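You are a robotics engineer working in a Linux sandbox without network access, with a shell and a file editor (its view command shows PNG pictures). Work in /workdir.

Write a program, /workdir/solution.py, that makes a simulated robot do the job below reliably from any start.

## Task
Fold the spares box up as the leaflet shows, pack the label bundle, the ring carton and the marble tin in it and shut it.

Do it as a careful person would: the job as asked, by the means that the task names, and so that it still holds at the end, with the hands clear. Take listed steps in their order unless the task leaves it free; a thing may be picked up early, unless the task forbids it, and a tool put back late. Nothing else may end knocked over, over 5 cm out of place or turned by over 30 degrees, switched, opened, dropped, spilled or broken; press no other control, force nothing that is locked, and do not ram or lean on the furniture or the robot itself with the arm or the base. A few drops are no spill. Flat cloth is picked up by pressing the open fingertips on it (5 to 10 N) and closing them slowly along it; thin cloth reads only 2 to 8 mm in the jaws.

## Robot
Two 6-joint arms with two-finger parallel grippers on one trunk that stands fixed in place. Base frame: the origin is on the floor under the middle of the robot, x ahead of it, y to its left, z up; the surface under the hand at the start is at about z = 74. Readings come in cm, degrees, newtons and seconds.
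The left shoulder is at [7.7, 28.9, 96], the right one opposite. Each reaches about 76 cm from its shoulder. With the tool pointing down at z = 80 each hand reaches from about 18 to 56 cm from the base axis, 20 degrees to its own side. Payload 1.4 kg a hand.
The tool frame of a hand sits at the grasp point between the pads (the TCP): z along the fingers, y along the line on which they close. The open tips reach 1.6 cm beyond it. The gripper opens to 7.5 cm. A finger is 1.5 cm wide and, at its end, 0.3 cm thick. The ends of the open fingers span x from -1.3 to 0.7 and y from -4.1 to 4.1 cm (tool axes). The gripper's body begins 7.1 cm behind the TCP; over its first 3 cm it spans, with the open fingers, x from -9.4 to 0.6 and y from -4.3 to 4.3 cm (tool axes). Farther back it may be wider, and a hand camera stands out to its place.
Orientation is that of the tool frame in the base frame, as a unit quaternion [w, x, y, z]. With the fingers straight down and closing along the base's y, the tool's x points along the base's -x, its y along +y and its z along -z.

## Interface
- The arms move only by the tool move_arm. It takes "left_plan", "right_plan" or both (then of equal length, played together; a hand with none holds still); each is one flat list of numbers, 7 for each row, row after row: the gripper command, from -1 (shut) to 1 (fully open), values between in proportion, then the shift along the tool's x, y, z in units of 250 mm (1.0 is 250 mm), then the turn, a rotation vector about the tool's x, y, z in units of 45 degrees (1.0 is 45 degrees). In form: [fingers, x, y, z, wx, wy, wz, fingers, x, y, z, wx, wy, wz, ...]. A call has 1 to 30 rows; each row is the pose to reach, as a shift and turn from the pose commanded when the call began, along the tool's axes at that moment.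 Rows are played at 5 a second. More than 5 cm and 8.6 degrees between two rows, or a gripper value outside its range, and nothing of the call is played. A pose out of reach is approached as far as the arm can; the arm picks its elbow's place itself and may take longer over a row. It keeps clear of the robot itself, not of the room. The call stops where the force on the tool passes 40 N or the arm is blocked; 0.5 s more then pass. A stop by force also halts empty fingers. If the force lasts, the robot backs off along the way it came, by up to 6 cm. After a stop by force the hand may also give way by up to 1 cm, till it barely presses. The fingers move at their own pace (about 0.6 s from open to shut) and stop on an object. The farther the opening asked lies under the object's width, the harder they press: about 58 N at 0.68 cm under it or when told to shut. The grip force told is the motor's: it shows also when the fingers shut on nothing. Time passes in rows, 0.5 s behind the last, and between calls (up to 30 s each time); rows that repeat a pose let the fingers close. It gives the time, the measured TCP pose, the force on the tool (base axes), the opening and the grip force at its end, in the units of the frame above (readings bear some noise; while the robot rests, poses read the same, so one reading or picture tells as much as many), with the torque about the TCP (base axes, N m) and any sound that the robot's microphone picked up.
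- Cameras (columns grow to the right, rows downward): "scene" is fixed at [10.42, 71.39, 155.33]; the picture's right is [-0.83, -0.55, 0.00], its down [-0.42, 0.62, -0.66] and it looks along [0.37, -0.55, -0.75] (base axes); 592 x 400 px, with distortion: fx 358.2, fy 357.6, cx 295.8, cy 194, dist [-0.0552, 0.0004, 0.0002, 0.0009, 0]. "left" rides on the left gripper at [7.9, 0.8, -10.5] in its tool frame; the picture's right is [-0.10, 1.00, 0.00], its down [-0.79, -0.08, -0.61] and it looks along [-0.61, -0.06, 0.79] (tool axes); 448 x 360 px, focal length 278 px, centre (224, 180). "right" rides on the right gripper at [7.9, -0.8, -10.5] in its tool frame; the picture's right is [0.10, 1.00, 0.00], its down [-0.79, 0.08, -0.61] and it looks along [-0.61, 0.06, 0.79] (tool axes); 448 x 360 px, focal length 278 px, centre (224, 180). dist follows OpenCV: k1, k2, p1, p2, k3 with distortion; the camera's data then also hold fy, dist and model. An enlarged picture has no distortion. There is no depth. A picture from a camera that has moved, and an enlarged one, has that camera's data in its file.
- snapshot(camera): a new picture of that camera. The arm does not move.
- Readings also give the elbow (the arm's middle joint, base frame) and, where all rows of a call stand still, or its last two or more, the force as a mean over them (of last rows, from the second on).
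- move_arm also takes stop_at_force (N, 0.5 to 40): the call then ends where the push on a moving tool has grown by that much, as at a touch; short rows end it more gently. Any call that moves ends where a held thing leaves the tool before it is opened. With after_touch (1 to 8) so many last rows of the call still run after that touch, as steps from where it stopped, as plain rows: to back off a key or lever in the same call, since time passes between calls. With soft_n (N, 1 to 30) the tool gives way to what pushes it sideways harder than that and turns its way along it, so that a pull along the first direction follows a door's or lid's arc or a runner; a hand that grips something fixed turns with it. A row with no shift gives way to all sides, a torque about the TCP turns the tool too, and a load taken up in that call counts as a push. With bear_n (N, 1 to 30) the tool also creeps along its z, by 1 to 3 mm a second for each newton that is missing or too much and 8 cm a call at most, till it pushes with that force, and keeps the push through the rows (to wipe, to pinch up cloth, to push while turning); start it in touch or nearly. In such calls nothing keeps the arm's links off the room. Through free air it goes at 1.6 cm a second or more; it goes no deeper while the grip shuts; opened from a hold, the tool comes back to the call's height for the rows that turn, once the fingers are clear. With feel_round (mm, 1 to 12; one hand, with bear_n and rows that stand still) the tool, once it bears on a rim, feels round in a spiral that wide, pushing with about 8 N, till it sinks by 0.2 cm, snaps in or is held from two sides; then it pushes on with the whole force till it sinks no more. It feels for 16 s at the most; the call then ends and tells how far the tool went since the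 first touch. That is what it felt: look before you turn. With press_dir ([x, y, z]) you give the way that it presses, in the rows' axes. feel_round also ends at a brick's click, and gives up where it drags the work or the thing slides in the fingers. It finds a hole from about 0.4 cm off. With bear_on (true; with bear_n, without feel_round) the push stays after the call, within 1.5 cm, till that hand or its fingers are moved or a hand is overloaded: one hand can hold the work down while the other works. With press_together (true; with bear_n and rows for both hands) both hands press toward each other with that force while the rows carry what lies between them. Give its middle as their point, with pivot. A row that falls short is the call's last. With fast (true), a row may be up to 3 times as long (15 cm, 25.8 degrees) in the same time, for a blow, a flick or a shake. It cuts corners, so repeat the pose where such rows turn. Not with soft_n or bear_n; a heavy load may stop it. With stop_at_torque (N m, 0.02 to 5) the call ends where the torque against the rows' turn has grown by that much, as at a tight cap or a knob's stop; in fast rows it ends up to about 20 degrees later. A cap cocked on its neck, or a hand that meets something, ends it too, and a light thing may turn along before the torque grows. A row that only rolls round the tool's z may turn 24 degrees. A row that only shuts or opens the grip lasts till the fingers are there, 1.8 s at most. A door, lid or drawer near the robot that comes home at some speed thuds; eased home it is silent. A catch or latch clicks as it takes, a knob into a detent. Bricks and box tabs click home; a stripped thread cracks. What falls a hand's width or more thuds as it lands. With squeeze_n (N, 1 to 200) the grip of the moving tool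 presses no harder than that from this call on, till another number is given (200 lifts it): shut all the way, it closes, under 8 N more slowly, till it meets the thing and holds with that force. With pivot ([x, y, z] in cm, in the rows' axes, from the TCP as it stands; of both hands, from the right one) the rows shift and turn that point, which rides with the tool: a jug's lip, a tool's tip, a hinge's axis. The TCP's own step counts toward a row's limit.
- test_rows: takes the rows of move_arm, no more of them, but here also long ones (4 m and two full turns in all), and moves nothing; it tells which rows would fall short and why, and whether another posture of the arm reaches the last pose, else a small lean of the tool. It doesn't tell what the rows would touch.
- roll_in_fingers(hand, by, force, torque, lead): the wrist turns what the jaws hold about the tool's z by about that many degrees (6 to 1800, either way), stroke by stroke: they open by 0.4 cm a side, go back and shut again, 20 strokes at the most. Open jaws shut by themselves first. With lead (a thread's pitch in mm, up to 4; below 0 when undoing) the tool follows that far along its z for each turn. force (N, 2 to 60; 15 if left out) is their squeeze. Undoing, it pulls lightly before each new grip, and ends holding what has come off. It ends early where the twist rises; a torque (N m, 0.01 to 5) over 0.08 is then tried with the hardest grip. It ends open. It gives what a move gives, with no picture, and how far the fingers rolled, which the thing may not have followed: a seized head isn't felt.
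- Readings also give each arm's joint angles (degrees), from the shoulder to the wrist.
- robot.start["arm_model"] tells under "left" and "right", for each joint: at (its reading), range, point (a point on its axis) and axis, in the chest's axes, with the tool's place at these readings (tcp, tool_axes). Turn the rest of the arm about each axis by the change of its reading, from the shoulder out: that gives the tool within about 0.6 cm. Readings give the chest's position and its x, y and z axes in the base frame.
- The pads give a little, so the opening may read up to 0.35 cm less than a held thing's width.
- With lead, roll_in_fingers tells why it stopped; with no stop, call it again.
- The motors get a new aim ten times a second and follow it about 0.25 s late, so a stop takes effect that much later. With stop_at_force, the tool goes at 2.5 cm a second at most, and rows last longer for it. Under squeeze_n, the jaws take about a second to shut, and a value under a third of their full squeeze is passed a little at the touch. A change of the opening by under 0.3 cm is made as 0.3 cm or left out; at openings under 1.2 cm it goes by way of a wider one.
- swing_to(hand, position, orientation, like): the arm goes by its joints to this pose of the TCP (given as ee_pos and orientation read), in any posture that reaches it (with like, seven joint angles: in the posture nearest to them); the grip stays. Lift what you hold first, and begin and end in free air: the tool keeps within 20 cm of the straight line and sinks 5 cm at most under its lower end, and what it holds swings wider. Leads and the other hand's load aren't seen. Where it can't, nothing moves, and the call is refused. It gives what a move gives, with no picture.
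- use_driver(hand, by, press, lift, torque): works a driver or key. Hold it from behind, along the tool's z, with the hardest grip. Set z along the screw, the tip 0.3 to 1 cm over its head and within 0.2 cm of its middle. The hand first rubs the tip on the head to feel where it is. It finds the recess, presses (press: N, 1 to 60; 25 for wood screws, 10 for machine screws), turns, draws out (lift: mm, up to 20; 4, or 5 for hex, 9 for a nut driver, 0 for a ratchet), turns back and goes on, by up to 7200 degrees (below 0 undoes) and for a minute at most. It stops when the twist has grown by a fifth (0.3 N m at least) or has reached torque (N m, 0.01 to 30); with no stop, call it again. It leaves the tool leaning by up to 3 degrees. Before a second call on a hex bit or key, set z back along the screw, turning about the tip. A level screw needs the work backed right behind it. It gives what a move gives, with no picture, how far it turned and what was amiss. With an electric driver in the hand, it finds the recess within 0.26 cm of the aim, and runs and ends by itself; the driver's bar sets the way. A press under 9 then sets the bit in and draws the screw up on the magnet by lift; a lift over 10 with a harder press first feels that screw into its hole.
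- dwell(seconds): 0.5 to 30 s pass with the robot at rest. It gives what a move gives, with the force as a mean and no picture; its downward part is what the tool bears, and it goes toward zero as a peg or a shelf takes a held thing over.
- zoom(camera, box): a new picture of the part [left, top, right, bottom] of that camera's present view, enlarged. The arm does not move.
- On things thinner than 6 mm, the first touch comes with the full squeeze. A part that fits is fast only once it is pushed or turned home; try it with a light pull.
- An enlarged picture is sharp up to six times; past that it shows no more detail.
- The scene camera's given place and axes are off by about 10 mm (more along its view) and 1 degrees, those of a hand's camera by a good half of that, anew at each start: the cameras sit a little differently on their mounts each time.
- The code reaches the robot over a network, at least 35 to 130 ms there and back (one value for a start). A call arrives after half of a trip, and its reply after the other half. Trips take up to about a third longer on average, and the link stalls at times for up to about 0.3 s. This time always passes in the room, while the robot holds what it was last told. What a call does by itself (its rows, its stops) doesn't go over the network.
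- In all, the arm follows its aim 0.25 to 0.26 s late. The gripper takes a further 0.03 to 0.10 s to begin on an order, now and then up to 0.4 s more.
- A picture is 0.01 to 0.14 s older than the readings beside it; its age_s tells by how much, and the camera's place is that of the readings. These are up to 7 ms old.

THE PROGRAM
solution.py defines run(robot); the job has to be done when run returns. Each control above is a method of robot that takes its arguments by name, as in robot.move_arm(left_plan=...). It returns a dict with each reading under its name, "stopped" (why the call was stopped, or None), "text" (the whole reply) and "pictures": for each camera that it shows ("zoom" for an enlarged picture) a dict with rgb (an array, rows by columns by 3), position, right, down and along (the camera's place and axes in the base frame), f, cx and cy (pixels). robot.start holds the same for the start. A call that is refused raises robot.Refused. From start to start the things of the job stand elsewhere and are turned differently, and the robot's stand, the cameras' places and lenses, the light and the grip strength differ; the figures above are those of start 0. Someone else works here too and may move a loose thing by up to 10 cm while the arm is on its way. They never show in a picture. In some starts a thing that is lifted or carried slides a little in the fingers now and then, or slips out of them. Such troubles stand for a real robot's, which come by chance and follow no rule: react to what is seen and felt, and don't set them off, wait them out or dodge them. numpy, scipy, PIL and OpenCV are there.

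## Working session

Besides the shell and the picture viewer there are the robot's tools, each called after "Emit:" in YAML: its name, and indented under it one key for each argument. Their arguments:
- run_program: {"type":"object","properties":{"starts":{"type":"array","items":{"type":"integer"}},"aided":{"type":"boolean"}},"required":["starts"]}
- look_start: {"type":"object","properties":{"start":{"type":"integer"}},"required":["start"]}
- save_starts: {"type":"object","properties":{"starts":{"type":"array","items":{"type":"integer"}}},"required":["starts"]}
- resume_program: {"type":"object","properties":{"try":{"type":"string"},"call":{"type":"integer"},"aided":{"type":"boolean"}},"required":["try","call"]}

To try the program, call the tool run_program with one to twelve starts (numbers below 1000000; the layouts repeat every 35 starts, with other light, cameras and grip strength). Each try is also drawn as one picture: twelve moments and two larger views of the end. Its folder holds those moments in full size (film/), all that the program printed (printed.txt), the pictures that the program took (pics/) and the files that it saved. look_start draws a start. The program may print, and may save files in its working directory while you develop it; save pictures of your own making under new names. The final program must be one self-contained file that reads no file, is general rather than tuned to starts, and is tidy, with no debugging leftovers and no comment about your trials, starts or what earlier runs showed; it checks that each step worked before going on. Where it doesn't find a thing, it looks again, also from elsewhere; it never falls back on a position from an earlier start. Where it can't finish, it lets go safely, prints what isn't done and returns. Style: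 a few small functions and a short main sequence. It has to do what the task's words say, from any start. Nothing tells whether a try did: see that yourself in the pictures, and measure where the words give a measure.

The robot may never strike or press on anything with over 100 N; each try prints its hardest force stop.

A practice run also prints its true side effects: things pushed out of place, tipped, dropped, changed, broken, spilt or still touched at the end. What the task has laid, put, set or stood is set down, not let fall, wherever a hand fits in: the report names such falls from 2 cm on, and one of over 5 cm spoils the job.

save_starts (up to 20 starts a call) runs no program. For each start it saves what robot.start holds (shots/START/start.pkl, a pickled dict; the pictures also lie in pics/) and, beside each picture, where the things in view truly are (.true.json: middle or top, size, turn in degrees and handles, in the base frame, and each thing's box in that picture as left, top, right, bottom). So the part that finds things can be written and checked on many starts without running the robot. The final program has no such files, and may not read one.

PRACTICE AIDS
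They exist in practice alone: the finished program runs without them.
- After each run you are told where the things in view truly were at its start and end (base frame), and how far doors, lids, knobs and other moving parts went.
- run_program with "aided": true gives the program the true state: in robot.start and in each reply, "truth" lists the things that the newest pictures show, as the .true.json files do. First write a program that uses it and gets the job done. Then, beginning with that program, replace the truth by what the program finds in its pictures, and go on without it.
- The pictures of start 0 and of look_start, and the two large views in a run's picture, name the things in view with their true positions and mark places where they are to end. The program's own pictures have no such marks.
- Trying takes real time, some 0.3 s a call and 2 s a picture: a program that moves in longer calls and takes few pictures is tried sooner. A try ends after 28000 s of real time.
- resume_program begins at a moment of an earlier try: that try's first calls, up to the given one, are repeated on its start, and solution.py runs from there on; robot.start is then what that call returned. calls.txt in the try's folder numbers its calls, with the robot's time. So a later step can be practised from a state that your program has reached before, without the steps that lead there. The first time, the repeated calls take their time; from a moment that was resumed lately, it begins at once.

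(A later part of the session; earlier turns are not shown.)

```bash
cd /workdir; cat parts/4z_survey.py parts/5_fold.py
```

```text
# ---------------------------------------------------------------- measuring the half-folded box

class View:
    """A hand's picture as maps of how clear its edges are and which way they run, blurred more and less."""

    def __init__(self, picture):
        rgb = blurred(picture["rgb"], 0.9)
        paper = (rgb[..., 2] > 0.86 * rgb[..., 1]) & (rgb[..., 1] > 1.3 * np.median(rgb[..., 1]))
        usable = picture["clear"] * (1 - 0.7 * cv2.dilate(np.float32(paper), np.ones((9, 9))))
        down, across = np.gradient(np.log(rgb + 12), axis=(0, 1))
        doubled = ((across + 1j * down) ** 2).mean(-1)
        doubled /= abs(doubled) + 0.03 ** 2
        layers = np.float32(np.dstack([doubled.real, doubled.imag]))
        self.picture, self.camera = picture, picture["camera"]
        self.maps = {blur: np.dstack([gain * (blurred(layers * usable[..., None], blur) - blurred(layers * usable[..., None], blur + 5)), usable])
                     for blur, gain in ((FINE, 1.6), (COARSE, 4.0))}

    def expected_edges(self, box, angles, frames, blur):
        """Short pieces (from, to; box frame) of the edges that this view should show, weighted so that no line counts twice."""
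        camera, bends = box.inv @ self.camera, np.array([angles.get(name, 0) for name in PANELS])
        ends = np.array([place_points(frames, EDGE_PANEL, EDGE_POINT + k * np.cross(UP, EDGE_NORMAL)) for k in (0, 0.5)])
        weights = np.where(EDGE_BEYOND < 0, 1, np.interp(bends[EDGE_PANEL], (15, 45), (0, 1)))
        at, ahead = np.complex64(pixels(self.picture, camera.inv(ends)) @ (1, 1j))
        shown = (weights > 0) & (abs(at - (224 + 135j)) < 270) & (card_depth(frames, camera.t, ends[0], -0.1) > 0.993)
        at, run, weights = at[shown], (ahead - at)[shown] + 1e-6, np.float32(weights[shown])
        apart = (at[:, None] - at) / run
        crowd = np.maximum(1 - abs(apart.real), 0) * np.maximum(1 - abs(apart.imag * run) / (2 * blur + 3.5), 0) @ weights
        return ends[0, shown], ends[1, shown], weights / np.maximum(crowd, 1)

    def support(self, edges, R, t, blur):
        """How many pixels of these edges the picture shows, for each place (R, t) of the box."""
        R, t = self.camera.R.T @ R, self.camera.inv(t)
        at, ahead = (pixels(self.picture, part @ R.swapaxes(-1, -2) + t[:, None]) for part in edges[:2])
        run, seen = (ahead - at) @ (1, 1j) + 1e-6, sample(self.maps[blur], at)
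        return (-(seen[..., :2] @ (1, 1j) * run.conj() / run).real - 0.13 * seen[..., 2]) * abs(run) @ edges[2]


FINE, COARSE = 1.2, 4
RANGES = {"side": (-6, 97), "ear": (-28, 110), "wing": (-6, 112)}
NEXT_HINGE = {"front": "top", "top": "inner", "back": "lid"}


def possible(angles):
    return all(np.clip(angle, *RANGES.get(name[0], (-6, 99))) == angle for name, angle in angles.items())


class Fit:
    """A guess at the box's place and hinge angles, to be improved against views of it."""

    def __init__(self, pictures, box, angles):
        self.views, self.box, self.angles, self.first = [View(picture) for picture in pictures], box, angles, angles

    def score(self, angles, blur, places=None):
        frames, places = folded(angles), places or (self.box.R[None], self.box.t[None])
        doubt = 0.8 * sum(min(abs(angle - self.first.get(name, 0)), 25) for name, angle in angles.items())
        return sum(view.support(view.expected_edges(self.box, angles, frames, blur), *places, blur) for view in self.views) - doubt

    def shift(self, reach, twist, count, blur):
        grid = np.stack(np.meshgrid(*[np.linspace(-1, 1, count)] * 2, np.linspace(-1, 1, count // 2 | 1)), -1).reshape(-1, 3)
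        R, t = turn(np.outer(twist * grid[:, 2], UP)) @ self.box.R, self.box.t + grid * (reach, reach, 0)
        best = np.argmax(self.score(self.angles, blur, (R, t)) - 40 * (blur == COARSE) * np.linalg.norm(grid, axis=1))
        self.box = Frame(R[best], t[best])

    def aim(self):
        """Let each camera turn a little, as its place is known only roughly."""
        swings = np.array([(i, j, 0) for i in range(-4, 5) for j in range(-4, 5)]) * 0.3
        for view in self.views:
            edges, stated = view.expected_edges(self.box, self.angles, folded(self.angles), FINE), view.picture["camera"]
            view.camera, turns = stated, stated.R @ turn(swings) @ stated.R.T
            scores = view.support(edges, turns @ self.box.R, turns @ (self.box.t - stated.t) + stated.t, FINE)
            view.camera = Frame(turns[np.argmax(scores - 20 * (swings ** 2).sum(1))].T @ stated.R, stated.t)

    def bend(self, changes, blur, *names):
        """Try these changes of a hinge's angle; a second hinge goes the other way."""
        guesses = [{**self.angles, **{name: self.angles.get(name, 0) + sign * change for name, sign in zip(names, (1, -1))}}
                   for change in changes]
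        self.angles = max(filter(possible, guesses), key=lambda guess: self.score(guess, blur)[0], default=self.angles)

    def improve(self, worked, loose, reach):
        self.shift(reach, min(2.5 * reach, 20), int(3.4 * reach) | 1, COARSE)
        self.shift(0.6, 2, 7, FINE)
        for name in worked:
            self.bend(np.arange(-120, 121, 4), COARSE, name)
        for changes, blur in ((np.arange(-15, 16, 3), COARSE), (np.arange(-4, 5), FINE)):
            for name in loose:
                self.bend(changes, blur, name)
                if name in NEXT_HINGE and name in worked:
                    self.bend(2 * changes, blur, name, NEXT_HINGE[name])
            self.shift(0.45, 1, 7, FINE)
            self.aim()
        self.merit = self.score(self.angles, FINE)[0]
        return self


def measure_box(bench, pictures, expected):
    """Update the box's place and hinge angles; the hinges in expected have been worked on and may stand anyhow."""
    loose = [name for name in PANELS if name in expected or (abs(bench.angles.get(name, 0)) > 3 and name not in bench.locked)]
    fits = []
    for reach in (4, 12):
        for guess in (expected, {})[:1 + bool(expected)]:
            fits.append(Fit(pictures, bench.box, {**bench.angles, **guess}).improve(expected, loose, reach))
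            fits[-1].merit += 15 * (guess is expected)
        best = max(fits, key=lambda fit: fit.merit)
        if best.merit > 450:
            break
    bench.box, bench.angles = best.box, best.angles
    return best


def look_down(bench, arm, y):
    """The waypoint from which a hand's camera looks down on the box, from beyond its own end."""
    point, s = bench.box(0, y, 17), 1 if arm.side == "left" else -1
    return way(point, reaching(arm, point, bench.box.yaw + 180 - 80 * s, bearing(bench.box(6, y - 10 * s, 0) - point) if s > 0 else None, 16), 0, step=3)


def survey(bench, expected={}):
    """Look at the box with both hands' cameras, and update its place and hinge angles."""
    views = {bench.left: 33 if bench.box.t[1] < 9 else 18, bench.right: -14}
    bench.move_both({arm: arm.unwound([look_down(bench, arm, y)]) for arm, y in views.items()})
    measure_box(bench, [bench.look(arm) for arm in views], expected)


# ---------------------------------------------------------------- folding

def hinge_frame(bench, name, along):
    """A frame on the table under a flat panel's hinge: x away from the panel, y along the hinge."""
    panel = PANELS[name]
    axis = np.array([*panel.axis, 0.0])
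    return bench.box @ Frame(np.column_stack([np.cross(axis, UP), axis, UP]), (*panel.hinge, 0) + along * axis)


def aside(bench, arm, goal):
    """A waypoint like goal, but on the arm's own side of the box, out of the other hand's way."""
    x, y, z = goal.tool.t
    y = max(y, bench.box.t[1] + 14) if arm.side == "left" else min(y, bench.box.t[1] - 17)
    place = np.array([np.clip(x, 30, 44), y, max(z, TABLE + 11)])
    swing = bearing(place - SHOULDER[arm.side]) - bearing(goal.tool.t - SHOULDER[arm.side])
    return Way(Frame(turn(swing * UP) @ goal.tool.R, place), goal.width, np.zeros(3), 3)


def come_in(bench, arm, *route, **options):
    bench.move(arm, aside(bench, arm, route[0]), *route, **options)


def let_go(bench, *arms, height=7.5):
    """Ease the hands' push, take them straight up to a height over the table, and then aside."""
    routes = {}
    for arm in arms:
        bench.release(arm)
        here, goal = arm.tool, arm.goal
        above = Way(Frame(t=max(0, TABLE + height - arm.tip()[2]) * UP) @ here, goal.width, np.zeros(3), 1.5)
        routes[arm] = [*[Way(here, goal.width, goal.push * share, 1) for share in (0.6, 0.3, 0)], above, aside(bench, arm, above)]
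    bench.move_both(routes, in_step=True)


def hold_down(bench, arm, spot, roll, force, width=5.0, lean=0, toward=None, brace=(0, 0)):
    """Press the card to the table at a spot (box frame) with the fingertips, and stay so."""
    point, roll = bench.box((*spot, CARD)[:3]), bench.box.yaw + roll
    R = reaching(arm, point, roll, roll + 180 if toward is None else bench.box.yaw + toward, lean)
    come_in(bench, arm, way(point + 9 * UP, R, width), way(point + 2 * UP, R, width), way(point, R, width, push=-3 * UP, step=0.7),
            *[way(point, R, width, push=bench.box.R @ (*brace, -force) * share) for share in (0.5, 0.75, 1, 1)])


class Lever:
    """The rear finger of an open hand at work on a panel, placed by its distance from the hinge and its height."""

    def __init__(self, bench, arm, name, along, length, roll, effort, grip, lean=8):
        self.bench, self.arm, self.hinge, self.flat = bench, arm, hinge_frame(bench, name, along), bench.angles.get(name, 0) < 9
        self.length, self.roll, self.effort, self.grip, self.lean, self.finger = length, roll, effort, grip, lean, -np.sign(roll)

    def at(self, u, z, forward=0, up=0, step=1.0, width=OPEN, lean=0):
        R = self.hinge.R @ pointing(self.roll, self.lean + lean)
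        return way(self.hinge(u, 0, z), R, width, self.finger, self.hinge.R @ (forward, 0, up), step)

    def tip(self):
        return self.hinge.inv(self.arm.tip(self.finger))[::2]

    def move(self, *route):
        self.bench.move(self.arm, *route)

    def meet_edge(self):
        """Set the fingertip on the table and bring its pad hard against the panel's edge."""
        at, length = self.at, self.length
        self.move(at(-1.1 - length, 1.3), *[at(-1.1 - length, 0, 0, -3, 0.5)] * 2)
        u, z = self.tip()
        floor, press = (z, -2) if z > -0.6 else (-0.9, 0)
        for forward in (6, 8, 9):
            self.move(*[at(u + 0.5, floor, forward * share, press) for share in (0.5, 1, 1)])
            u = self.tip()[0]
            if u > -0.7 - length:
                break
        self.move(*[at(u, floor - 0.3, self.grip * share, 1.5 * press) for share in (0.6, 0.9, 0.9)])

    def pry(self, end):
        """Lift the flat panel to the angle end by the friction of the pad on its edge; gives the height to which it held."""
        at, length, grip, lift, angle = self.at, self.length, self.grip, 0.6 * self.effort, 0
        self.meet_edge()
        u, z = self.tip()
        shift = u + length

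        def on_edge(angle):
            c, s, up = np.cos(np.radians(angle)), np.sin(np.radians(angle)), np.interp(angle, (0, 2, 12), (-1.5, 1, lift))
            return at(shift - length * c, z + length * s, grip * c + up * s, up * c - 0.7 * grip * s)

        for stage in np.split(end * np.linspace(0, 1, 24) ** 1.3, (13, 19)):
            self.move(*map(on_edge, stage))
            u, rise = self.tip() - (0, z)
            if np.hypot(min(u - shift, 0), rise) < length - 1.1 or u - shift > 1.5 - length * np.cos(np.radians(stage[-1])):
                self.move(at(u - 1, 4.5))
                break
            angle = np.degrees(np.arcsin(np.clip(rise / length, 0, 0.9)))
            shift, lift = u + length * np.cos(np.radians(angle)), lift + np.clip(0.15 * (stage[-1] - angle), -1, 1)
        self.hinge = self.hinge @ Frame(t=(np.clip(shift - 0.3, -1.5, 1.5), 0, 0))
        self.move(at(-1.2 - length, 0.6 * self.tip()[1]))
        return length * np.sin(np.radians(angle))

    def behind(self, angle, force, step=0.8):
        """The waypoint at which the finger, from behind the panel, holds it at this angle."""
        c, s, late = np.cos(np.radians(angle)), np.sin(np.radians(angle)), np.clip((angle - 45) / 40, 0, 1)
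        edge = np.array([-self.length * c, max(self.length * s - 1.3, 0.1)])
        face = (self.length - 1.1) * np.array([-c, s]) + (-0.15 * s, CARD / 2 - 0.15 * c)
        along = np.interp(angle, (25, 60, 85, 120, 160), (5, 0, 0, -0.4 * force, 0))
        return self.at(*(edge + late * (face - edge)), force * s + along * c, force * c - along * s / 2, step,
                       np.interp(angle, (45, 85, 140, 170), (OPEN, 3, 3, 2)), np.interp(angle, (85, 160), (0, 14)))

    def angle(self):
        u, z = self.tip()
        return np.degrees(np.arctan2(z - CARD / 2, -u))

    def loosen(self, end=42):
        """Pry the panel up, if it is still flat, till its edge stays off the table."""
        if not self.flat:
            come_in(self.bench, self.arm, self.at(-0.9 - self.length, 9, step=2.5), self.at(-0.9 - self.length, 2, step=1.5))
            return self
        come_in(self.bench, self.arm, self.at(2 - self.length, 8, step=2.5, width=3), self.at(1 - self.length, 3.5, step=2, width=5))
        if not any(self.pry(end) > 2.2 for attempt in range(3)):
            raise Stuck("the finger slips off the card's edge")
        return self

    def fold(self, end):
        """Fold the loosened panel to the angle end, hold it there, and let it spring back."""
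        force, done = self.effort, min(88, end - 15)
        angles = [angle for angle in (6, 9, 12, 15, 19, 24, 30, 37, 45, 52, 60, 67, 74, 81) if angle < done]
        self.move(self.at(-0.9 - self.length, 0.1), *[self.behind(angle, force * min(1, angle / 60)) for angle in (*angles, done, done)])
        for attempt in range(8):
            lag = done - self.angle()
            force, goal = min(force + np.clip(0.2 * lag, -2, 2), 11), min(end, done + np.clip(32 - 1.5 * lag, 0, 30))
            self.move(*[self.behind(angle, force) for angle in (*np.linspace(done, goal, 4)[1:], goal)])
            if done == end:
                break
            done = goal
        self.bench.wait(1)
        self.move(*[self.behind(end * (0.55 + 0.45 * share), 0.5 * force * share, 1.2) for share in np.linspace(1, 0, 6)])


def fold_side(bench, name, end):
    if name[1] < 0:
        hold_down(bench, bench.left, (6, 2.5), 260, 18, 0, 32, 255, (-5, 0))
        Lever(bench, bench.right, name, -4.5, 5.3, -90, 5.3, 10.5).loosen().fold(end)
    else:
        hold_down(bench, bench.right, (-4.5, 1), 275, 18, 0, 30, 50, (3, 0))
        Lever(bench, bench.left, name, -3, 5.3, 90, 5.3, 10.5).loosen().fold(end)
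    let_go(bench, bench.left, bench.right)


def ear_ways(s, e, angle):
    """The directions (box frame) along an ear at this angle, and in which it swings on."""
    c, n = np.cos(np.radians(angle)), np.sin(np.radians(angle))
    return np.array([-s * n, e * c, 0]), np.array([-s * c, -e * n, 0])


def fold_back_ear(bench, name, end):
    """Sweep a back ear round with the outer fingertip, pushing low so that its side stays upright."""
    s = name[1]

    def at(angle, rise=0.0, gap=0.0, step=0.8):
        along, ahead = ear_ways(s, 1, angle)
        lean, z, width = (np.interp(angle, (0, 50, 120), values) for values in ((3, 6, 20), (1.3, 1.4, 1.8), (5.5, 3.5, 3)))
        R = pointing(268, lean, bearing(ahead))
        point = (s * 10.15, 7.57, z + rise) + 4.3 * along - (CARD / 2 + gap) * ahead - R @ (0.6, -0.25 * s * (angle > 90), 0)
        return way(bench.box(point), bench.box.R @ R, width, -s, 1.5 * bench.box.R @ ahead * (gap == 0), step)

    hold_down(bench, bench.right, (2, -16), 180, 10)
    swing_ear(bench, bench.left, at, end)


FINGER = np.array([(x, y, -h) for h, back, thick in ((0, -0.7, 0.25), (1.5, -2.3, 0.5)) for x in (0.6, back) for y in (0, thick)])


def fold_front_ear(bench, name, end):
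    """Sweep a front ear round with the inner finger and pinch it toward its side, which the back ear props up."""
    s = name[1]
    R = reaching(bench.right, bench.box(s * 9, -4, 4), bench.box.yaw + 270, bench.box.yaw + (65 if s > 0 else 90), 10, 15)
    offsets = FINGER * (1, s, 1) @ R.T @ bench.box.R

    def at(angle, rise=0.0, gap=0.0, step=0.8):
        along, ahead = ear_ways(s, -1, angle)
        reach = np.interp(angle, (0, 90, 140), (5.0, 4.2, 4.2))
        point = (s * 10.15, -7.57, 3.5 + 0.7 * rise) + reach * along - (np.max(offsets @ ahead) + CARD / 2 + gap) * ahead
        width = np.clip(10.15 - s * point[0] + np.interp(angle, (80, 125), (2.2, CARD / 2)), 2.0, OPEN)
        return way(bench.box(point), R, width, s, 2 * bench.box.R @ ahead * (gap == 0 and angle < 110), step)

    hold_down(bench, bench.left, (-2, 15), 190, 10)
    swing_ear(bench, bench.right, at, end)


def swing_ear(bench, arm, at, end):
    """Take an ear well past square, as it springs back, along the waypoints that at gives for its angles."""
    come_in(bench, arm, at(0, 6.5, 2, 2.5), at(0, gap=2, step=1.5), *map(at, range(0, 46, 15)))
    bench.move(arm, *map(at, (60, 75, 90, 90)))
    bench.move(arm, *map(at, np.linspace(102, end, 5)), at(end), at(end))
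    bench.wait(1)
    bench.move(arm, *[at(angle, gap=0.1, step=1.2) for angle in np.linspace(end, 70, 5)], at(70, 6.5, 0.3, 1.5))
    let_go(bench, bench.left, bench.right, height=9)


def slope(angle):
    """The direction (inward, up) of a panel that is folded by this angle."""
    return np.array([-np.cos(np.radians(angle)), np.sin(np.radians(angle))])


class Front:
    """The right hand at work on the front wall and its rolled rim; places are (inward, up) from the wall's hinge."""

    def __init__(self, bench, arm):
        self.bench, self.arm, self.hinge = bench, arm, hinge_frame(bench, "front", 2)

    def at(self, place, lean, width, finger=0, push=(0, 0), step=0.8):
        R = self.hinge.R @ turn((0, -lean, 0)) @ pointing(90, 12, -90)
        return way(self.hinge(place[0], 0, place[1]), R, width, finger, self.hinge.R @ (push[0], 0, push[1]), step)

    def move(self, *route, **options):
        self.bench.move(self.arm, *route, **options)

    @staticmethod
    def on_inner(front, top, inner, length):
        return (0, CARD / 2) + 5.33 * slope(front) + 0.69 * slope(front + top) + length * slope(front + top + inner)

    def raise_wall(self):
        """Push the loosened wall up with the back of a finger."""
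        def behind(angle, force):
            return self.at(8.3 * slope(angle), np.interp(angle, (40, 80), (40, 25)), 0, 0, force * slope(min(angle + 120, 200)))

        self.move(self.at((-13.5, 5), 40, 0, step=2), *[self.at((-12.5, 0.9), 40, 0)] * 2, self.at((-9.5, 1), 40, 0),
                  *[behind(angle, 3) for angle in (*range(10, 95, 7), 94)])
        self.move(*[behind(angle, 0) for angle in (85, 72, 60, 50)], self.at((-9, 9), 25, 0, step=2))

    def crease_rim(self):
        """Pinch the inner wall and twist it while pressing down, so that the rim's creases give and not the one below."""
        def holding(front, top, inner, share=0.0, width=0, length=2.7, step=0.8):
            return self.at(self.on_inner(front, top, inner, length), 90 - front - top - inner, width, 0, share * np.array([-3, -13]), step)

        come_in(self.bench, self.arm, self.at((-6, 13), 8, 6, step=2), self.at((-5.1, 6.8), 8, 6))
        self.move(*[self.at((-5.1, 6.8), 8, 0)] * 5, squeeze_n=35)
        self.move(holding(25, 38, 15, 0.4), holding(5, 42, 30, 0.9), holding(0, 43, 35, 1))
        for inner in (55, 70, 85):
            self.move(*[holding(0, 43, angle, 1) for angle in (inner - 10, inner, inner)])
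        self.move(holding(0, 35, 55, 0.7), holding(30, 28, 42))
        self.move(*[holding(30, 28, 42, 0, 4)] * 3, holding(30, 28, 42, 0, 4, 7.5, 1.5))

    def wall_angle(self):
        u, z = self.hinge.inv(self.arm.tip(-1))[::2]
        return np.degrees(np.arctan2(z - CARD / 2, -u - 0.15))

    def stand_wall(self):
        """Push the wall upright with the outer finger, while the inner one passes over the inner wall."""
        def standing(front, lean, width, force):
            return self.at((0, CARD / 2) + 4.3 * slope(front) - 0.15 * slope(front + 90), lean, width, -1, force * slope(front + 90))

        force = 6.0
        come_in(self.bench, self.arm, self.at((-8, 9), 30, OPEN, -1, step=2), self.at((-6.5, 3), 35, OPEN, -1, step=1.5), standing(20, 35, OPEN, 0))
        self.move(*[standing(front, lean, OPEN, force * front / 88) for front, lean in ((35, 35), (50, 38), (65, 44), (78, 50), (88, 50), (88, 50))])
        for attempt in range(3):
            if self.wall_angle() < 86:
                force += min(0.3 * (90 - self.wall_angle()), 2.5)
                self.move(*[standing(88, 50, OPEN, force)] * 3)
        self.move(*[standing(88, 50, width, force) for width in (6.8, 6.1, 6.1)])
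        return force

    def roll(self):
        """Take the inner wall down over the ears with the inner finger, while the outer one keeps the wall upright."""
        def rolling(total, force, forward=0):
            inner = max(total - 180, 8)
            tip = self.on_inner(88, total - 88 - inner, inner, 3.8) - 0.15 * slope(total + 90)
            height = np.interp(total, (180, 215, 245, 270), (3.8, 2.5, 1.8, 1.5))
            span = tip - (-0.4, height)
            return self.at(tip, bearing(span), np.linalg.norm(span), 1, force * slope(np.interp(total, (230, 270), (270, 300))) + (forward * need, 0))

        need = self.stand_wall()
        for stage in (((150, 0, 0.8), (160, 1.5, 0.5), (170, 3, 0.25)), ((180, 5, 0), (184, 6, 0)), ((175, 2, 0.35), (168, 1.5, 0.35)),
                      ((180, 5, 0), (190, 8, 0), (197, 8, 0)), ((205, 8, 0), (215, 8, 0)), ((225, 7, 0), (235, 6, 0)), ((247, 5, 0), (260, 3, 0))):
            self.move(*[rolling(*step) for step in (*stage, stage[-1])])
            if self.arm.width > self.arm.goal.width + 0.8:
                raise Stuck("the inner wall has caught on something")

    def square_up(self):
        """Squeeze the two walls together, which squares the rim and brings the tabs over their slots."""
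        for lean in (0, -4, -5):
            self.move(*[self.at((0.35, 1.0), lean, 0)] * 6, squeeze_n=200)
        self.move(*[self.at((0.35, 1.0), 0, 4)] * 4, self.at((0.35, 8), 0, 4))


def hold_floor(bench):
    hold_down(bench, bench.left, (-2.5, 1.5), 230, 18, 0, 25, 285, (0, -3))


def raise_front(bench):
    hold_floor(bench)
    if bench.angles.get("top", 0) + bench.angles.get("inner", 0) < 14:
        Lever(bench, bench.right, "front", 2, 11.2, 90, 3.4, 13).loosen()
    Front(bench, bench.right).raise_wall()
    let_go(bench, bench.left, bench.right, height=11)


def crease_front(bench):
    park(bench, bench.right)
    Front(bench, bench.left).crease_rim()
    let_go(bench, bench.left, height=11)


def roll_front(bench):
    hold_floor(bench)
    front = Front(bench, bench.right)
    front.roll()
    front.square_up()
    let_go(bench, bench.left, bench.right, height=9)


def latch_front(bench):
    """Press on the front wall's rim; tells whether both tabs were heard to click home."""
    rim, R = bench.box(0, -7.4, 5.7), bench.box.R @ pointing(90)
    park(bench, bench.right)
    come_in(bench, bench.left, way(rim + 3 * UP, R, 5), way(rim + 0.8 * UP, R, 5, step=0.7))
    heard = bench.move(bench.left, *[way(rim, R, 5, push=-force * UP) for force in np.repeat((5, 10, 16, 24, 32), 3)])
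    let_go(bench, bench.left, height=10)
    return heard.count("click") >= 2
```

```bash
cd /workdir; cat parts/6_lid.py parts/7_pack.py parts/8_job.py
```

```text
# ---------------------------------------------------------------- the lid

def loosen_wing(bench, s):
    """Hold a wing flat and tip the box up about its crease, so that the wing's edge stays off the table afterwards."""
    hinge, right = hinge_frame(bench, ("wing", s), 0), bench.right

    def at(angle, width=0, rise=0.0, step=1.2):
        box = hinge @ Frame(turn((0, -angle, 0))) @ hinge.inv @ bench.box
        return way(box(1 - 3 * s, -7.55, 2.8 + rise), box.R @ pointing(180, 13 + 19 * s), width, step=step)

    come_in(bench, right, at(0, 4, 6, 2.5), at(0, 4))
    hold_down(bench, bench.left, (s * 11.4 + 0.5, 22), 180 - 90 * s, 14, 0)
    bench.move(right, *[at(0)] * 5, squeeze_n=200)
    bench.move(right, *map(at, (8, 16, 24, 32, 40, 44, 44, 44, 36, 28, 22)))
    let_go(bench, bench.left, height=12)
    bench.move(right, *map(at, (15, 8, 3, 0)))
    let_go(bench, right, height=9)


def fold_lid_panel(bench, name, end):
    """Fold a wing or the flap right over onto the lid, so that it springs back to a little past square."""
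    holding, along, *working = {
        ("wing", -1): (((1, 19.5), 190, 15, 0, 38, 80, (-3, 1)), 23, -90, 5.2, 10),
        ("wing", 1): (((-4, 17.5), 350, 16, 0, 15, 65, (3, 1)), -19.7, 90, 4.5, 9),
        "flap": (((-3, 19.5), 150, 16, 0, 35, 80, (0, 4)), -3, -90, 4.2, 10)}[name]
    lever = Lever(bench, bench.left, name, along, 4.45, *working)
    bench.move(bench.left, lever.at(-3, 13, step=3, width=3))
    hold_down(bench, bench.right, *holding)
    lever.loosen().fold(end)
    let_go(bench, bench.left, bench.right, height=11)


def on_lid(angle, length):
    """A place (inward, up from the back wall's hinge) on the lid when it has swung by this angle; the wall goes first."""
    return (0, CARD / 2) + 5.29 * slope(min(angle, 90)) + length * slope(angle)


def behind_lid(bench, angle, force=2.0, shift=(0, 0), step=1.2):
    """The waypoint at which the shut fingers hold the lid at this angle from outside."""
    hinge, stand_off = hinge_frame(bench, "back", 0), np.interp(angle, (20, 60, 90, 170), (3.0, 1.2, 0.3, CARD / 2))
    u, z = on_lid(angle, np.interp(angle, (20, 55, 90), (13.2, 12.2, 9.0))) - np.interp(angle, (135, 150), (0, 1.5)) * slope(angle) - stand_off * slope(angle + 90) + shift
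    forward, up = force * slope(angle + 90)
    R = hinge.R @ pointing(-90, np.interp(angle, (60, 100, 150), (45, 32, 38)))
    return way(hinge(u, 0, z), R, 0, 0, hinge.R @ (forward, 0, up), step)


def on_flap(bench, angle, width=0.0, reach=2.3, step=1.2):
    """The waypoint at which the fingers pinch the folded flap when the lid has swung by this angle."""
    hinge, flap = hinge_frame(bench, "back", 0), angle + bench.angles["flap"]
    u, z = on_lid(angle, 14.73) + reach * slope(flap)
    return way(hinge(u, 0, z), hinge.R @ pointing(-90, 90 - flap), width, step=step)


def raise_lid(bench):
    """Lift the lid by its flap, then stand it and the back wall up from behind, and let them spring back."""
    left, start = bench.left, max(bench.angles.get("back", 0) + bench.angles.get("lid", 0), 0)
    bench.move(left, on_flap(bench, start, 3.2, 9, 3))
    hold_down(bench, bench.right, (3, -1), 270, 16, 0, 28, 90, (0, 2))
    if start < 10:
        bench.move(left, on_flap(bench, start, 3.2))
        bench.move(left, *[on_flap(bench, start)] * 5, squeeze_n=30)
        bench.move(left, *[on_flap(bench, angle) for angle in (12, 24, 36, 48, 48, 36, 26, 20)])
        bench.move(left, *[on_flap(bench, 20, 3.5)] * 3, on_flap(bench, 20, 3.5, 7.5))
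    bench.move(left, behind_lid(bench, 13, 0, (-8, 9), 2.5), behind_lid(bench, 13, 0, (-6, 0.5), 2), behind_lid(bench, 13, 0),
               *[behind_lid(bench, angle) for angle in (*range(20, 91, 10), 90)])
    bench.move(left, *[behind_lid(bench, angle, 0) for angle in (75, 60, 45)], behind_lid(bench, 45, 0, (-9, -1), 2), look_down(bench, left, 33))
    let_go(bench, bench.right)


def astride(bench, angle, flap, force=0.0, gap=0.0, shift=(0, 0), step=0.8):
    """The waypoint at which the right hand has one finger on the lid and the other on its flap, at these angles."""
    hinge, inward = hinge_frame(bench, "back", 0), slope(angle + flap + 90)
    tip = on_lid(angle, 14.73) + 3.0 * slope(angle + flap) - (CARD / 2 + gap) * inward + shift
    span = on_lid(angle, np.interp(flap, (55, 105), (12.5, 10.8))) - CARD / 2 * slope(angle + 90) + shift - tip
    R = hinge.R @ turn((0, bearing(span * (-1, 1)), 0)) @ pointing(-90, 20, 90)
    forward, up = -force * slope(angle) - (0, 1.5 * (shift == (0, 0)))
    return way(hinge(tip[0], 0, tip[1]), R, np.linalg.norm(span), -1, hinge.R @ (forward, 0, up), step)


def backing(bench, force, shift=(0, 0), step=0.8):
    """The waypoint at which the left hand's shut fingers hold the back wall upright."""
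    hinge = hinge_frame(bench, "back", 0)
    return way(hinge(shift[0] - 0.45, 0, 4.2 + shift[1]), hinge.R @ pointing(-90, 38), 0, 0, hinge.R @ (force, 0, -0.5 * force), step)


def pressing(bench, angle, force, step=0.8):
    hinge, (u, z) = hinge_frame(bench, "back", 0), on_lid(angle, 12.3) + (0, CARD / 2)
    return way(hinge(u, 0, z), hinge.R @ turn((0, 5, 0)) @ pointing(-90, 20, 90), 5.5, 1, -force * UP, step)


def shut_lid(bench):
    left, right = bench.left, bench.right
    hold_down(bench, right, (10.5, -3.2, 5.45), 180, 10, 0, 43, 90)
    bench.move(left, behind_lid(bench, 40, 0, (-5, 5), 3), behind_lid(bench, 40, 0, (-3, 0), 2), *[behind_lid(bench, angle) for angle in range(40, 101, 10)])
    bench.move(left, *[behind_lid(bench, angle) for angle in (110, 120, 130, 138)])
    here = right.tool
    bench.move(right, Way(here, 0, np.zeros(3), 0.5), Way(Frame(t=bench.box.R @ (1, -3, 3)) @ here, 0, np.zeros(3), 1),
               Way(Frame(t=bench.box.R @ (0, -10, 8)) @ here, 0, np.zeros(3), 2))
    bench.move(left, *[behind_lid(bench, angle) for angle in (146, 152)])
    bench.move(right, astride(bench, 150, 50, 0, 1, (6, 1.5), 2), astride(bench, 150, 50, 0, 1, (1, 1.5), 1.5), astride(bench, 156, 50, 0, 0.3))
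    bench.move(left, behind_lid(bench, 152, 0, (-1, 1.5)), backing(bench, 0, (-3, 4), 1.5), backing(bench, 0, (-3, 0.5), 1.5), backing(bench, 1))
    for angle, flap, force in ((156, 65, 2), (156, 80, 4), (157, 92, 5.5), (159, 104, 7), (163, 104, 7), (167, 102, 6)):
        bench.move_both({left: [backing(bench, force + 1)] * 2, right: [astride(bench, angle, flap, force)] * 2}, in_step=True)
    bench.move_both({left: [backing(bench, 3)] * 2, right: [astride(bench, 167, 90, 0, 0.5), pressing(bench, 168, 2)]}, in_step=True)
    for angle, force in ((173, 4), (178, 6), (181, 8), (182, 12)):
        bench.move_both({left: [backing(bench, 3)] * 2, right: [pressing(bench, angle, force)] * 2}, in_step=True)
    bench.move_both({left: [backing(bench, 0), backing(bench, 0, (-2, 0))], right: [pressing(bench, 182, 8)] * 2}, in_step=True)
    bench.move(right, pressing(bench, 180, 0), pressing(bench, 172, 0))
    let_go(bench, left, right, height=14)
# ---------------------------------------------------------------- the three things

Thing = namedtuple("Thing", "name length width height tints spot")
THINGS = (Thing("label bundle", 9.2, 3.7, 1.8, [(-4.4, 6.8, -2.4), (2, 0, -2)], (0, 4.2, 180)),
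          Thing("ring carton", 7.0, 4.6, 2.1, [(2.2, -3.4, 1.2), (2, -2, 0)], (-4.1, -1.7, 180)),
          Thing("marble tin", 5.5, 5.5, 2.1, [(-3, 0, 3)], (4.0, -1.9, 270)))
LOOKOUTS = ((28, -13, 96, 180, 14, 180), (44, -11, 94, 185, 6, 5), (42, 2, 92, 215, 10, 30), (38, -22, 94, 180, 0, 0),
            (30, -8, 92, 260, 10, 170), (52, -10, 90, 190, 20, 10))
CELL = 0.2
PLAN = np.dstack(np.meshgrid(np.arange(10, 86, CELL), np.arange(-40, 26, CELL), TABLE + 1))
ROSE = np.array([heading(angle) for angle in range(0, 360, 15)])
GRIP_LEAN = 20


def outline(thing, margin=0.0):
    """Points round a thing's foot, in its own frame."""
    half = np.array([thing.length, thing.width, 0]) / 2 + (margin, margin, 0)
    return ROSE * half if thing.length == thing.width else ROSE / abs(ROSE).max(1, keepdims=True) * half


def from_above(picture, image):
    """An image that goes with a hand's picture, as a plan of the table."""
    return sample(np.float32(image), pixels(picture, picture["camera"].inv(PLAN)))


def find_thing(picture, thing, tolerance):
    """The frame on the table of the patch in the picture that has the thing's colour and outline; None if there is none."""
    light = np.log(blurred(picture["rgb"], 0.7) + 8)
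    tinted = from_above(picture, np.all(light @ np.transpose(thing.tints) > 1, -1) * picture["clear"]) > 0.5
    count, patches = cv2.connectedComponents(np.uint8(blurred(tinted, 5) > 0.12))
    eye, body, found = picture["camera"].t, np.r_[outline(thing), outline(thing) + thing.height * UP], [(tolerance, None)]

    def extent(place):
        rays = on_table(*place)(body) - eye
        return ((eye + rays * (TABLE + 1 - eye[2]) / rays[:, 2:]) @ ROSE.T).max(0)

    for patch in range(1, count):
        cells = PLAN[(patches == patch) & tinted]
        if 0.3 < len(cells) * CELL ** 2 / (thing.length * thing.width) < 2.5:
            seen = np.percentile(cells @ ROSE.T, 99.8, axis=0) + CELL
            for yaw in (20, 65, 110, 155):
                fit = least_squares(lambda place: extent(place) - seen, (*cells.mean(0)[:2], yaw), x_scale=(1, 1, 15))
                found.append((np.sqrt(np.mean(fit.fun ** 2)), on_table(*fit.x)))
    return min(found, key=lambda item: item[0])[1]


def look_for(bench, thing):
    """Find a thing with the right hand's camera, from one lookout after another; gives its place and the picture."""
    for view in LOOKOUTS:
        bench.move(bench.right, way(np.array(view[:3]), pointing(*view[3:]), step=3.5))
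        picture = bench.look(bench.right)
        place = find_thing(picture, thing, 0.7)
        if place:
            return place, picture
    raise Stuck(f"the {thing.name} wasn't found")


def look_closely(bench, thing, place, R):
    """Hang the open hand over a thing and give its exact place."""
    bench.move(bench.right, way(place.t + 3 * UP - 8 * R[:, 2], R, step=3))
    seen = find_thing(bench.look(bench.right), thing, 0.55)
    if seen is None or np.linalg.norm(seen.t - place.t) > 4:
        raise Stuck(f"the {thing.name} isn't where it was seen")
    return seen


def grip_for(arm, thing, place, least=7):
    """The handiest orientation in which the arm can take a thing at this place; None if there is none."""
    def ease(R):
        tool = Frame(t=-arm.flaws[12:15]) @ way(place.t, R).tool
        return min(leeway(arm.side, tool), 16) - 100 * (clear_of_chest(tool).t[0] - tool.t[0]) - 2 * R[1, 0]

    rolls = np.arange(180, 300, 15) if thing.length == thing.width else place.yaw + np.array([0, 180])
    best = max((pointing(roll, GRIP_LEAN, roll + 180) for roll in rolls), key=ease)
    return best if ease(best) + 2 * best[1, 0] > least else None


def room_on_table(picture, thing, place):
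    """A plan of how far each spot is from anything seen on the table, apart from this thing."""
    light, seen = from_above(picture, np.log(blurred(picture["rgb"], 1.5) + 8)), from_above(picture, picture["clear"]) > 0.9
    odd = light - np.median(light[seen & (abs(PLAN[..., 1] + 14) < 8)], axis=0)
    taken = seen & (abs(odd @ np.transpose([(6, -6, 0), (0, 6, -6), (0, 1.3, 0)])).max(-1) > 1)
    taken &= np.any(abs(place.inv(PLAN)[..., :2]) > (thing.length / 2 + 2, thing.width / 2 + 2), -1)
    return cv2.distanceTransform(np.uint8(blurred(taken, 2) < 0.6), cv2.DIST_L2, 3) * CELL


def lies_well(bench, thing, place, needed, margin=0.0):
    """Whether the thing is off the spots that the box needs, and can be gripped."""
    return not needed(place(outline(thing, margin))) and grip_for(bench.right, thing, place, 9 + 7 * margin) is not None


def free_place(bench, thing, place, picture, needed):
    """The nearest place on the bare table where the thing lies well."""
    room, corners = room_on_table(picture, thing, place), place(outline(thing))
    shifts = np.array([(x, y, 0) for x in range(-20, 15) for y in range(-18, 15)])
    shifts = shifts[np.all((place.t + shifts)[:, :2] > (min(place.t[0], 33) - 0.1, min(place.t[1], -17) - 0.1), 1)]
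    there, halfway = (sample(room, (corners + share * shifts[:, None] - PLAN[0, 0]) / CELL).min(1) for share in (1, 0.5))
    costs = np.linalg.norm(shifts, axis=1) - 5 * np.minimum(there, 2.5) - 8 * np.minimum(halfway, 1)
    targets = (Frame(t=shift) @ place for shift in shifts[np.argsort(costs)])
    return next((target for target in targets if lies_well(bench, thing, target, needed, 0.8)), place)


def drag(bench, thing, place, target):
    """Draw a thing over the table under the shut fingers."""
    def posture(arm, point):
        return reaching(arm, point, 275, margin=12)

    place = look_closely(bench, thing, place, posture(bench.right, place.t + 2 * UP))
    spot = place.R.T @ heading(bearing(place.t - SHOULDER["right"])) * 0.9 + thing.height * UP
    slide(bench, {bench.right: spot}, place, Frame(place.R, target.t), posture, 5)


def make_room(bench, thing, needed):
    """Draw a thing to where it lies well, unless it does already; gives its place."""
    for attempt in range(4):
        place, picture = look_for(bench, thing)
        if lies_well(bench, thing, place, needed):
            return place
        drag(bench, thing, place, free_place(bench, thing, place, picture, needed))
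    raise Stuck(f"the {thing.name} couldn't be drawn clear")


def pick(bench, thing, place):
    """Grip a thing gently; gives the hand's orientation."""
    arm = bench.right
    place = look_closely(bench, thing, place, grip_for(arm, thing, place))
    R, width = grip_for(arm, thing, place), min(thing.width + 2.6, OPEN)
    if R is None:
        raise Stuck(f"the {thing.name} is out of reach")
    bench.move(arm, way(place.t + 3.5 * UP, R, width), *[way(place.t, R, width, push=-2 * UP, step=0.9)] * 2)
    if arm.tip()[2] > TABLE + 1.1:
        raise Stuck(f"a finger came down on the {thing.name}")
    bench.move(arm, *[way(place.t, R, 0)] * 8, squeeze_n=10)
    if abs(arm.width - thing.width) > 0.8:
        raise Stuck(f"the {thing.name} isn't in the fingers")


def put(bench, thing):
    """Carry the gripped thing over the wall, set it down on the box's floor and let it go."""
    arm, (x, y, roll) = bench.right, thing.spot
    spot, R = bench.box(x, y, CARD), bench.box.R @ pointing(roll, GRIP_LEAN, roll + 180)
    bench.move(arm, Way(Frame(t=7.6 * UP) @ arm.goal.tool, 0, step=1.6), way(spot + 7.2 * UP, R, 0, step=2))
    bench.move(arm, way(spot + 1.5 * UP, R, 0, step=1.2), *[way(spot, R, 0, push=-2 * UP, step=0.5)] * 3)
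    width = arm.width + 1.3
    bench.move(arm, *[way(spot, R, width)] * 4, way(spot + 3 * UP, R, width, step=1), way(spot + 9 * UP, R, width))


def place_in_box(bench, thing):
    """Look into the box; gives the thing's place there (box frame), or None if it isn't inside."""
    bench.move(bench.right, way(bench.box(1.5, 0, 18), bench.box.R @ pointing(180, 18, 180), step=3))
    place = find_thing(bench.look(bench.right), thing, 0.7)
    inside = place and np.all(abs(bench.box.inv(place(outline(thing)))[:, :2] - (0, 0.6)) < (9.2, 7.0))
    return bench.box.inv @ place if inside else None


def pack(bench, thing):
    def needed(points):
        return within(bench.box.inv(points), 2.5)[0].any() and not within(bench.box.inv(points))[0].all()

    park(bench, bench.left)
    pick(bench, thing, make_room(bench, thing, needed))
    put(bench, thing)


# ---------------------------------------------------------------- the job

def retreat(bench):
    """Let go and take both hands clear, whatever has happened."""
    for attempt in range(3):
        try:
            bench.recover()
            return let_go(bench, bench.left, bench.right, height=12)
        except (Stuck, bench.robot.Refused) as why:
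            print("While taking the hands clear:", why)


def tried(bench, step, *arguments):
    """Run a step and tell whether it ran through; if not, the hands are taken clear."""
    try:
        step(*arguments)
        return True
    except Stuck as why:
        print("A step was broken off:", why)
        retreat(bench)
        return False


def achieve(bench, what, done, step, expected={}, tries=4):
    """Repeat a step, with a look at the box after each time, till it is seen to be done."""
    for attempt in range(tries):
        if done():
            return
        tried(bench, step)
        any(tried(bench, survey, bench, expected) for look in range(2))
    if not done():
        raise Stuck(f"couldn't {what}")


def bent_by(bench, *names):
    return sum(bench.angles.get(name, 0) for name in names)


def crease(bench, name, fold, least, end, expected):
    """Fold a panel so far that it stays at the angle least or more; each time a little farther."""
    def step():
        nonlocal end
        rest = bent_by(bench, name)
        end = min(end + (least + 3 - rest) * 1.5 * (rest > least - 20), 178)
        fold(bench, name, end)

    achieve(bench, f"fold the {name if isinstance(name, str) else name[0]}", lambda: bent_by(bench, name) >= least, step, expected)


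def line_up(bench, target):
    """Slide the box to where the next step needs it, unless it lies there."""
    def step():
        slide(bench, {bench.left: (0, 24, 0), bench.right: (0, 0 if bent_by(bench, "front") > 5 else -12, 0)}, bench.box, target)
        bench.box = target
        let_go(bench, bench.left, bench.right)

    achieve(bench, "slide the box into place", lambda: np.linalg.norm((bench.box.t - target.t) * (1, 0.5, 0)) < 1.3
            and abs(bench.box.yaw - target.yaw) < 4, step)


TRAY_PLACE, LID_PLACE = on_table(37.5, 15, 0), on_table(37.2, 3, 0)


def set_up(bench):
    """Find the blank, clear the table for it, lay it out between the hands and gauge them on it."""
    def needed(points):
        return any(within(bench.box.toward(TRAY_PLACE, share).inv(points), margin).any()
                   for share, margin in ((0, 0), (0.33, 0.8), (0.67, 0.8), (1, 2.8)))

    find_blank(bench)
    park(bench, bench.left)
    gauge(bench, bench.right, 2.5)
    for thing in reversed(THINGS):
        tried(bench, make_room, bench, thing, needed)
    park(bench, bench.right)
    view_blank(bench, bench.left, 0.5)
    lay_out(bench, TRAY_PLACE)
    if not (gauge(bench, bench.left, 2.5) and gauge(bench, bench.right, 0.01)):
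        raise Stuck("the hands' cameras don't make out the blank")
    survey(bench)


def fold_sides(bench):
    for s in (-1, 1):
        line_up(bench, TRAY_PLACE)
        crease(bench, ("side", s), fold_side, 80, 161 + 2 * s, {("side", s): 84, ("ear", s, 1): -6, ("ear", s, -1): -6})
    line_up(bench, TRAY_PLACE)


def fold_ears(bench):
    for e, fold, least, end in ((1, fold_back_ear, 84, 166), (-1, fold_front_ear, 78, 158)):
        for s in (-1, 1):
            crease(bench, ("ear", s, e), fold, least, end, {("ear", s, e): least + 6})


def fold_front(bench):
    achieve(bench, "raise the front wall", lambda: bent_by(bench, "front") > 15, lambda: raise_front(bench), dict(front=36, top=25, inner=0))
    achieve(bench, "crease the front wall's rim", lambda: bent_by(bench, "top", "inner") > 42, lambda: crease_front(bench),
            dict(front=21, top=58, inner=6), 2)
    rolled = dict(front=90, top=88, inner=92)
    achieve(bench, "roll the inner wall in", lambda: bent_by(bench, "top", "inner") > 160, lambda: roll_front(bench), rolled)
    if not latch_front(bench):
        raise Stuck("the front wall's tabs didn't click home")
    bench.angles.update(rolled)
    bench.locked = [*rolled, *[name for s in (-1, 1) for name in (("side", s), ("ear", s, -1))]]
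    bench.angles.update({name: 90 for name in bench.locked[3:]})
    survey(bench)


def fold_lid(bench):
    for wing in (("wing", -1), ("wing", 1)):
        line_up(bench, LID_PLACE)
        achieve(bench, "loosen a wing", lambda: bent_by(bench, wing) > 8, lambda: loosen_wing(bench, wing[1]), {wing: 18})
        crease(bench, wing, fold_lid_panel, 87, 174, {wing: 95})
    crease(bench, "flap", fold_lid_panel, 42, 98, dict(flap=55))
    achieve(bench, "raise the lid", lambda: bent_by(bench, "back", "lid") > 22, lambda: raise_lid(bench), dict(back=33, lid=0))


def pack_things(bench):
    for thing in THINGS:
        achieve(bench, f"pack the {thing.name}", lambda: place_in_box(bench, thing), lambda: pack(bench, thing), tries=6)


def shut_box(bench):
    achieve(bench, "shut the lid", lambda: bent_by(bench, "back", "lid") > 172, lambda: shut_lid(bench), dict(back=88, lid=93, flap=86))


STEPS = {"lay the blank out": set_up, "stand the sides up": fold_sides, "fold the ears in": fold_ears,
         "roll the front wall over": fold_front, "fold the lid up": fold_lid, "pack the three things": pack_things,
         "shut the box": shut_box}


def run(robot):
    bench, open_steps = Bench(robot), list(STEPS)
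    try:
        for what, step in STEPS.items():
            step(bench)
            open_steps.remove(what)
    except (Stuck, robot.Refused) as why:
        print(f"Stopped: {why}. Not done: {', '.join(open_steps)}.")
        retreat(bench)
    tried(bench, park, bench, bench.left, bench.right)
```

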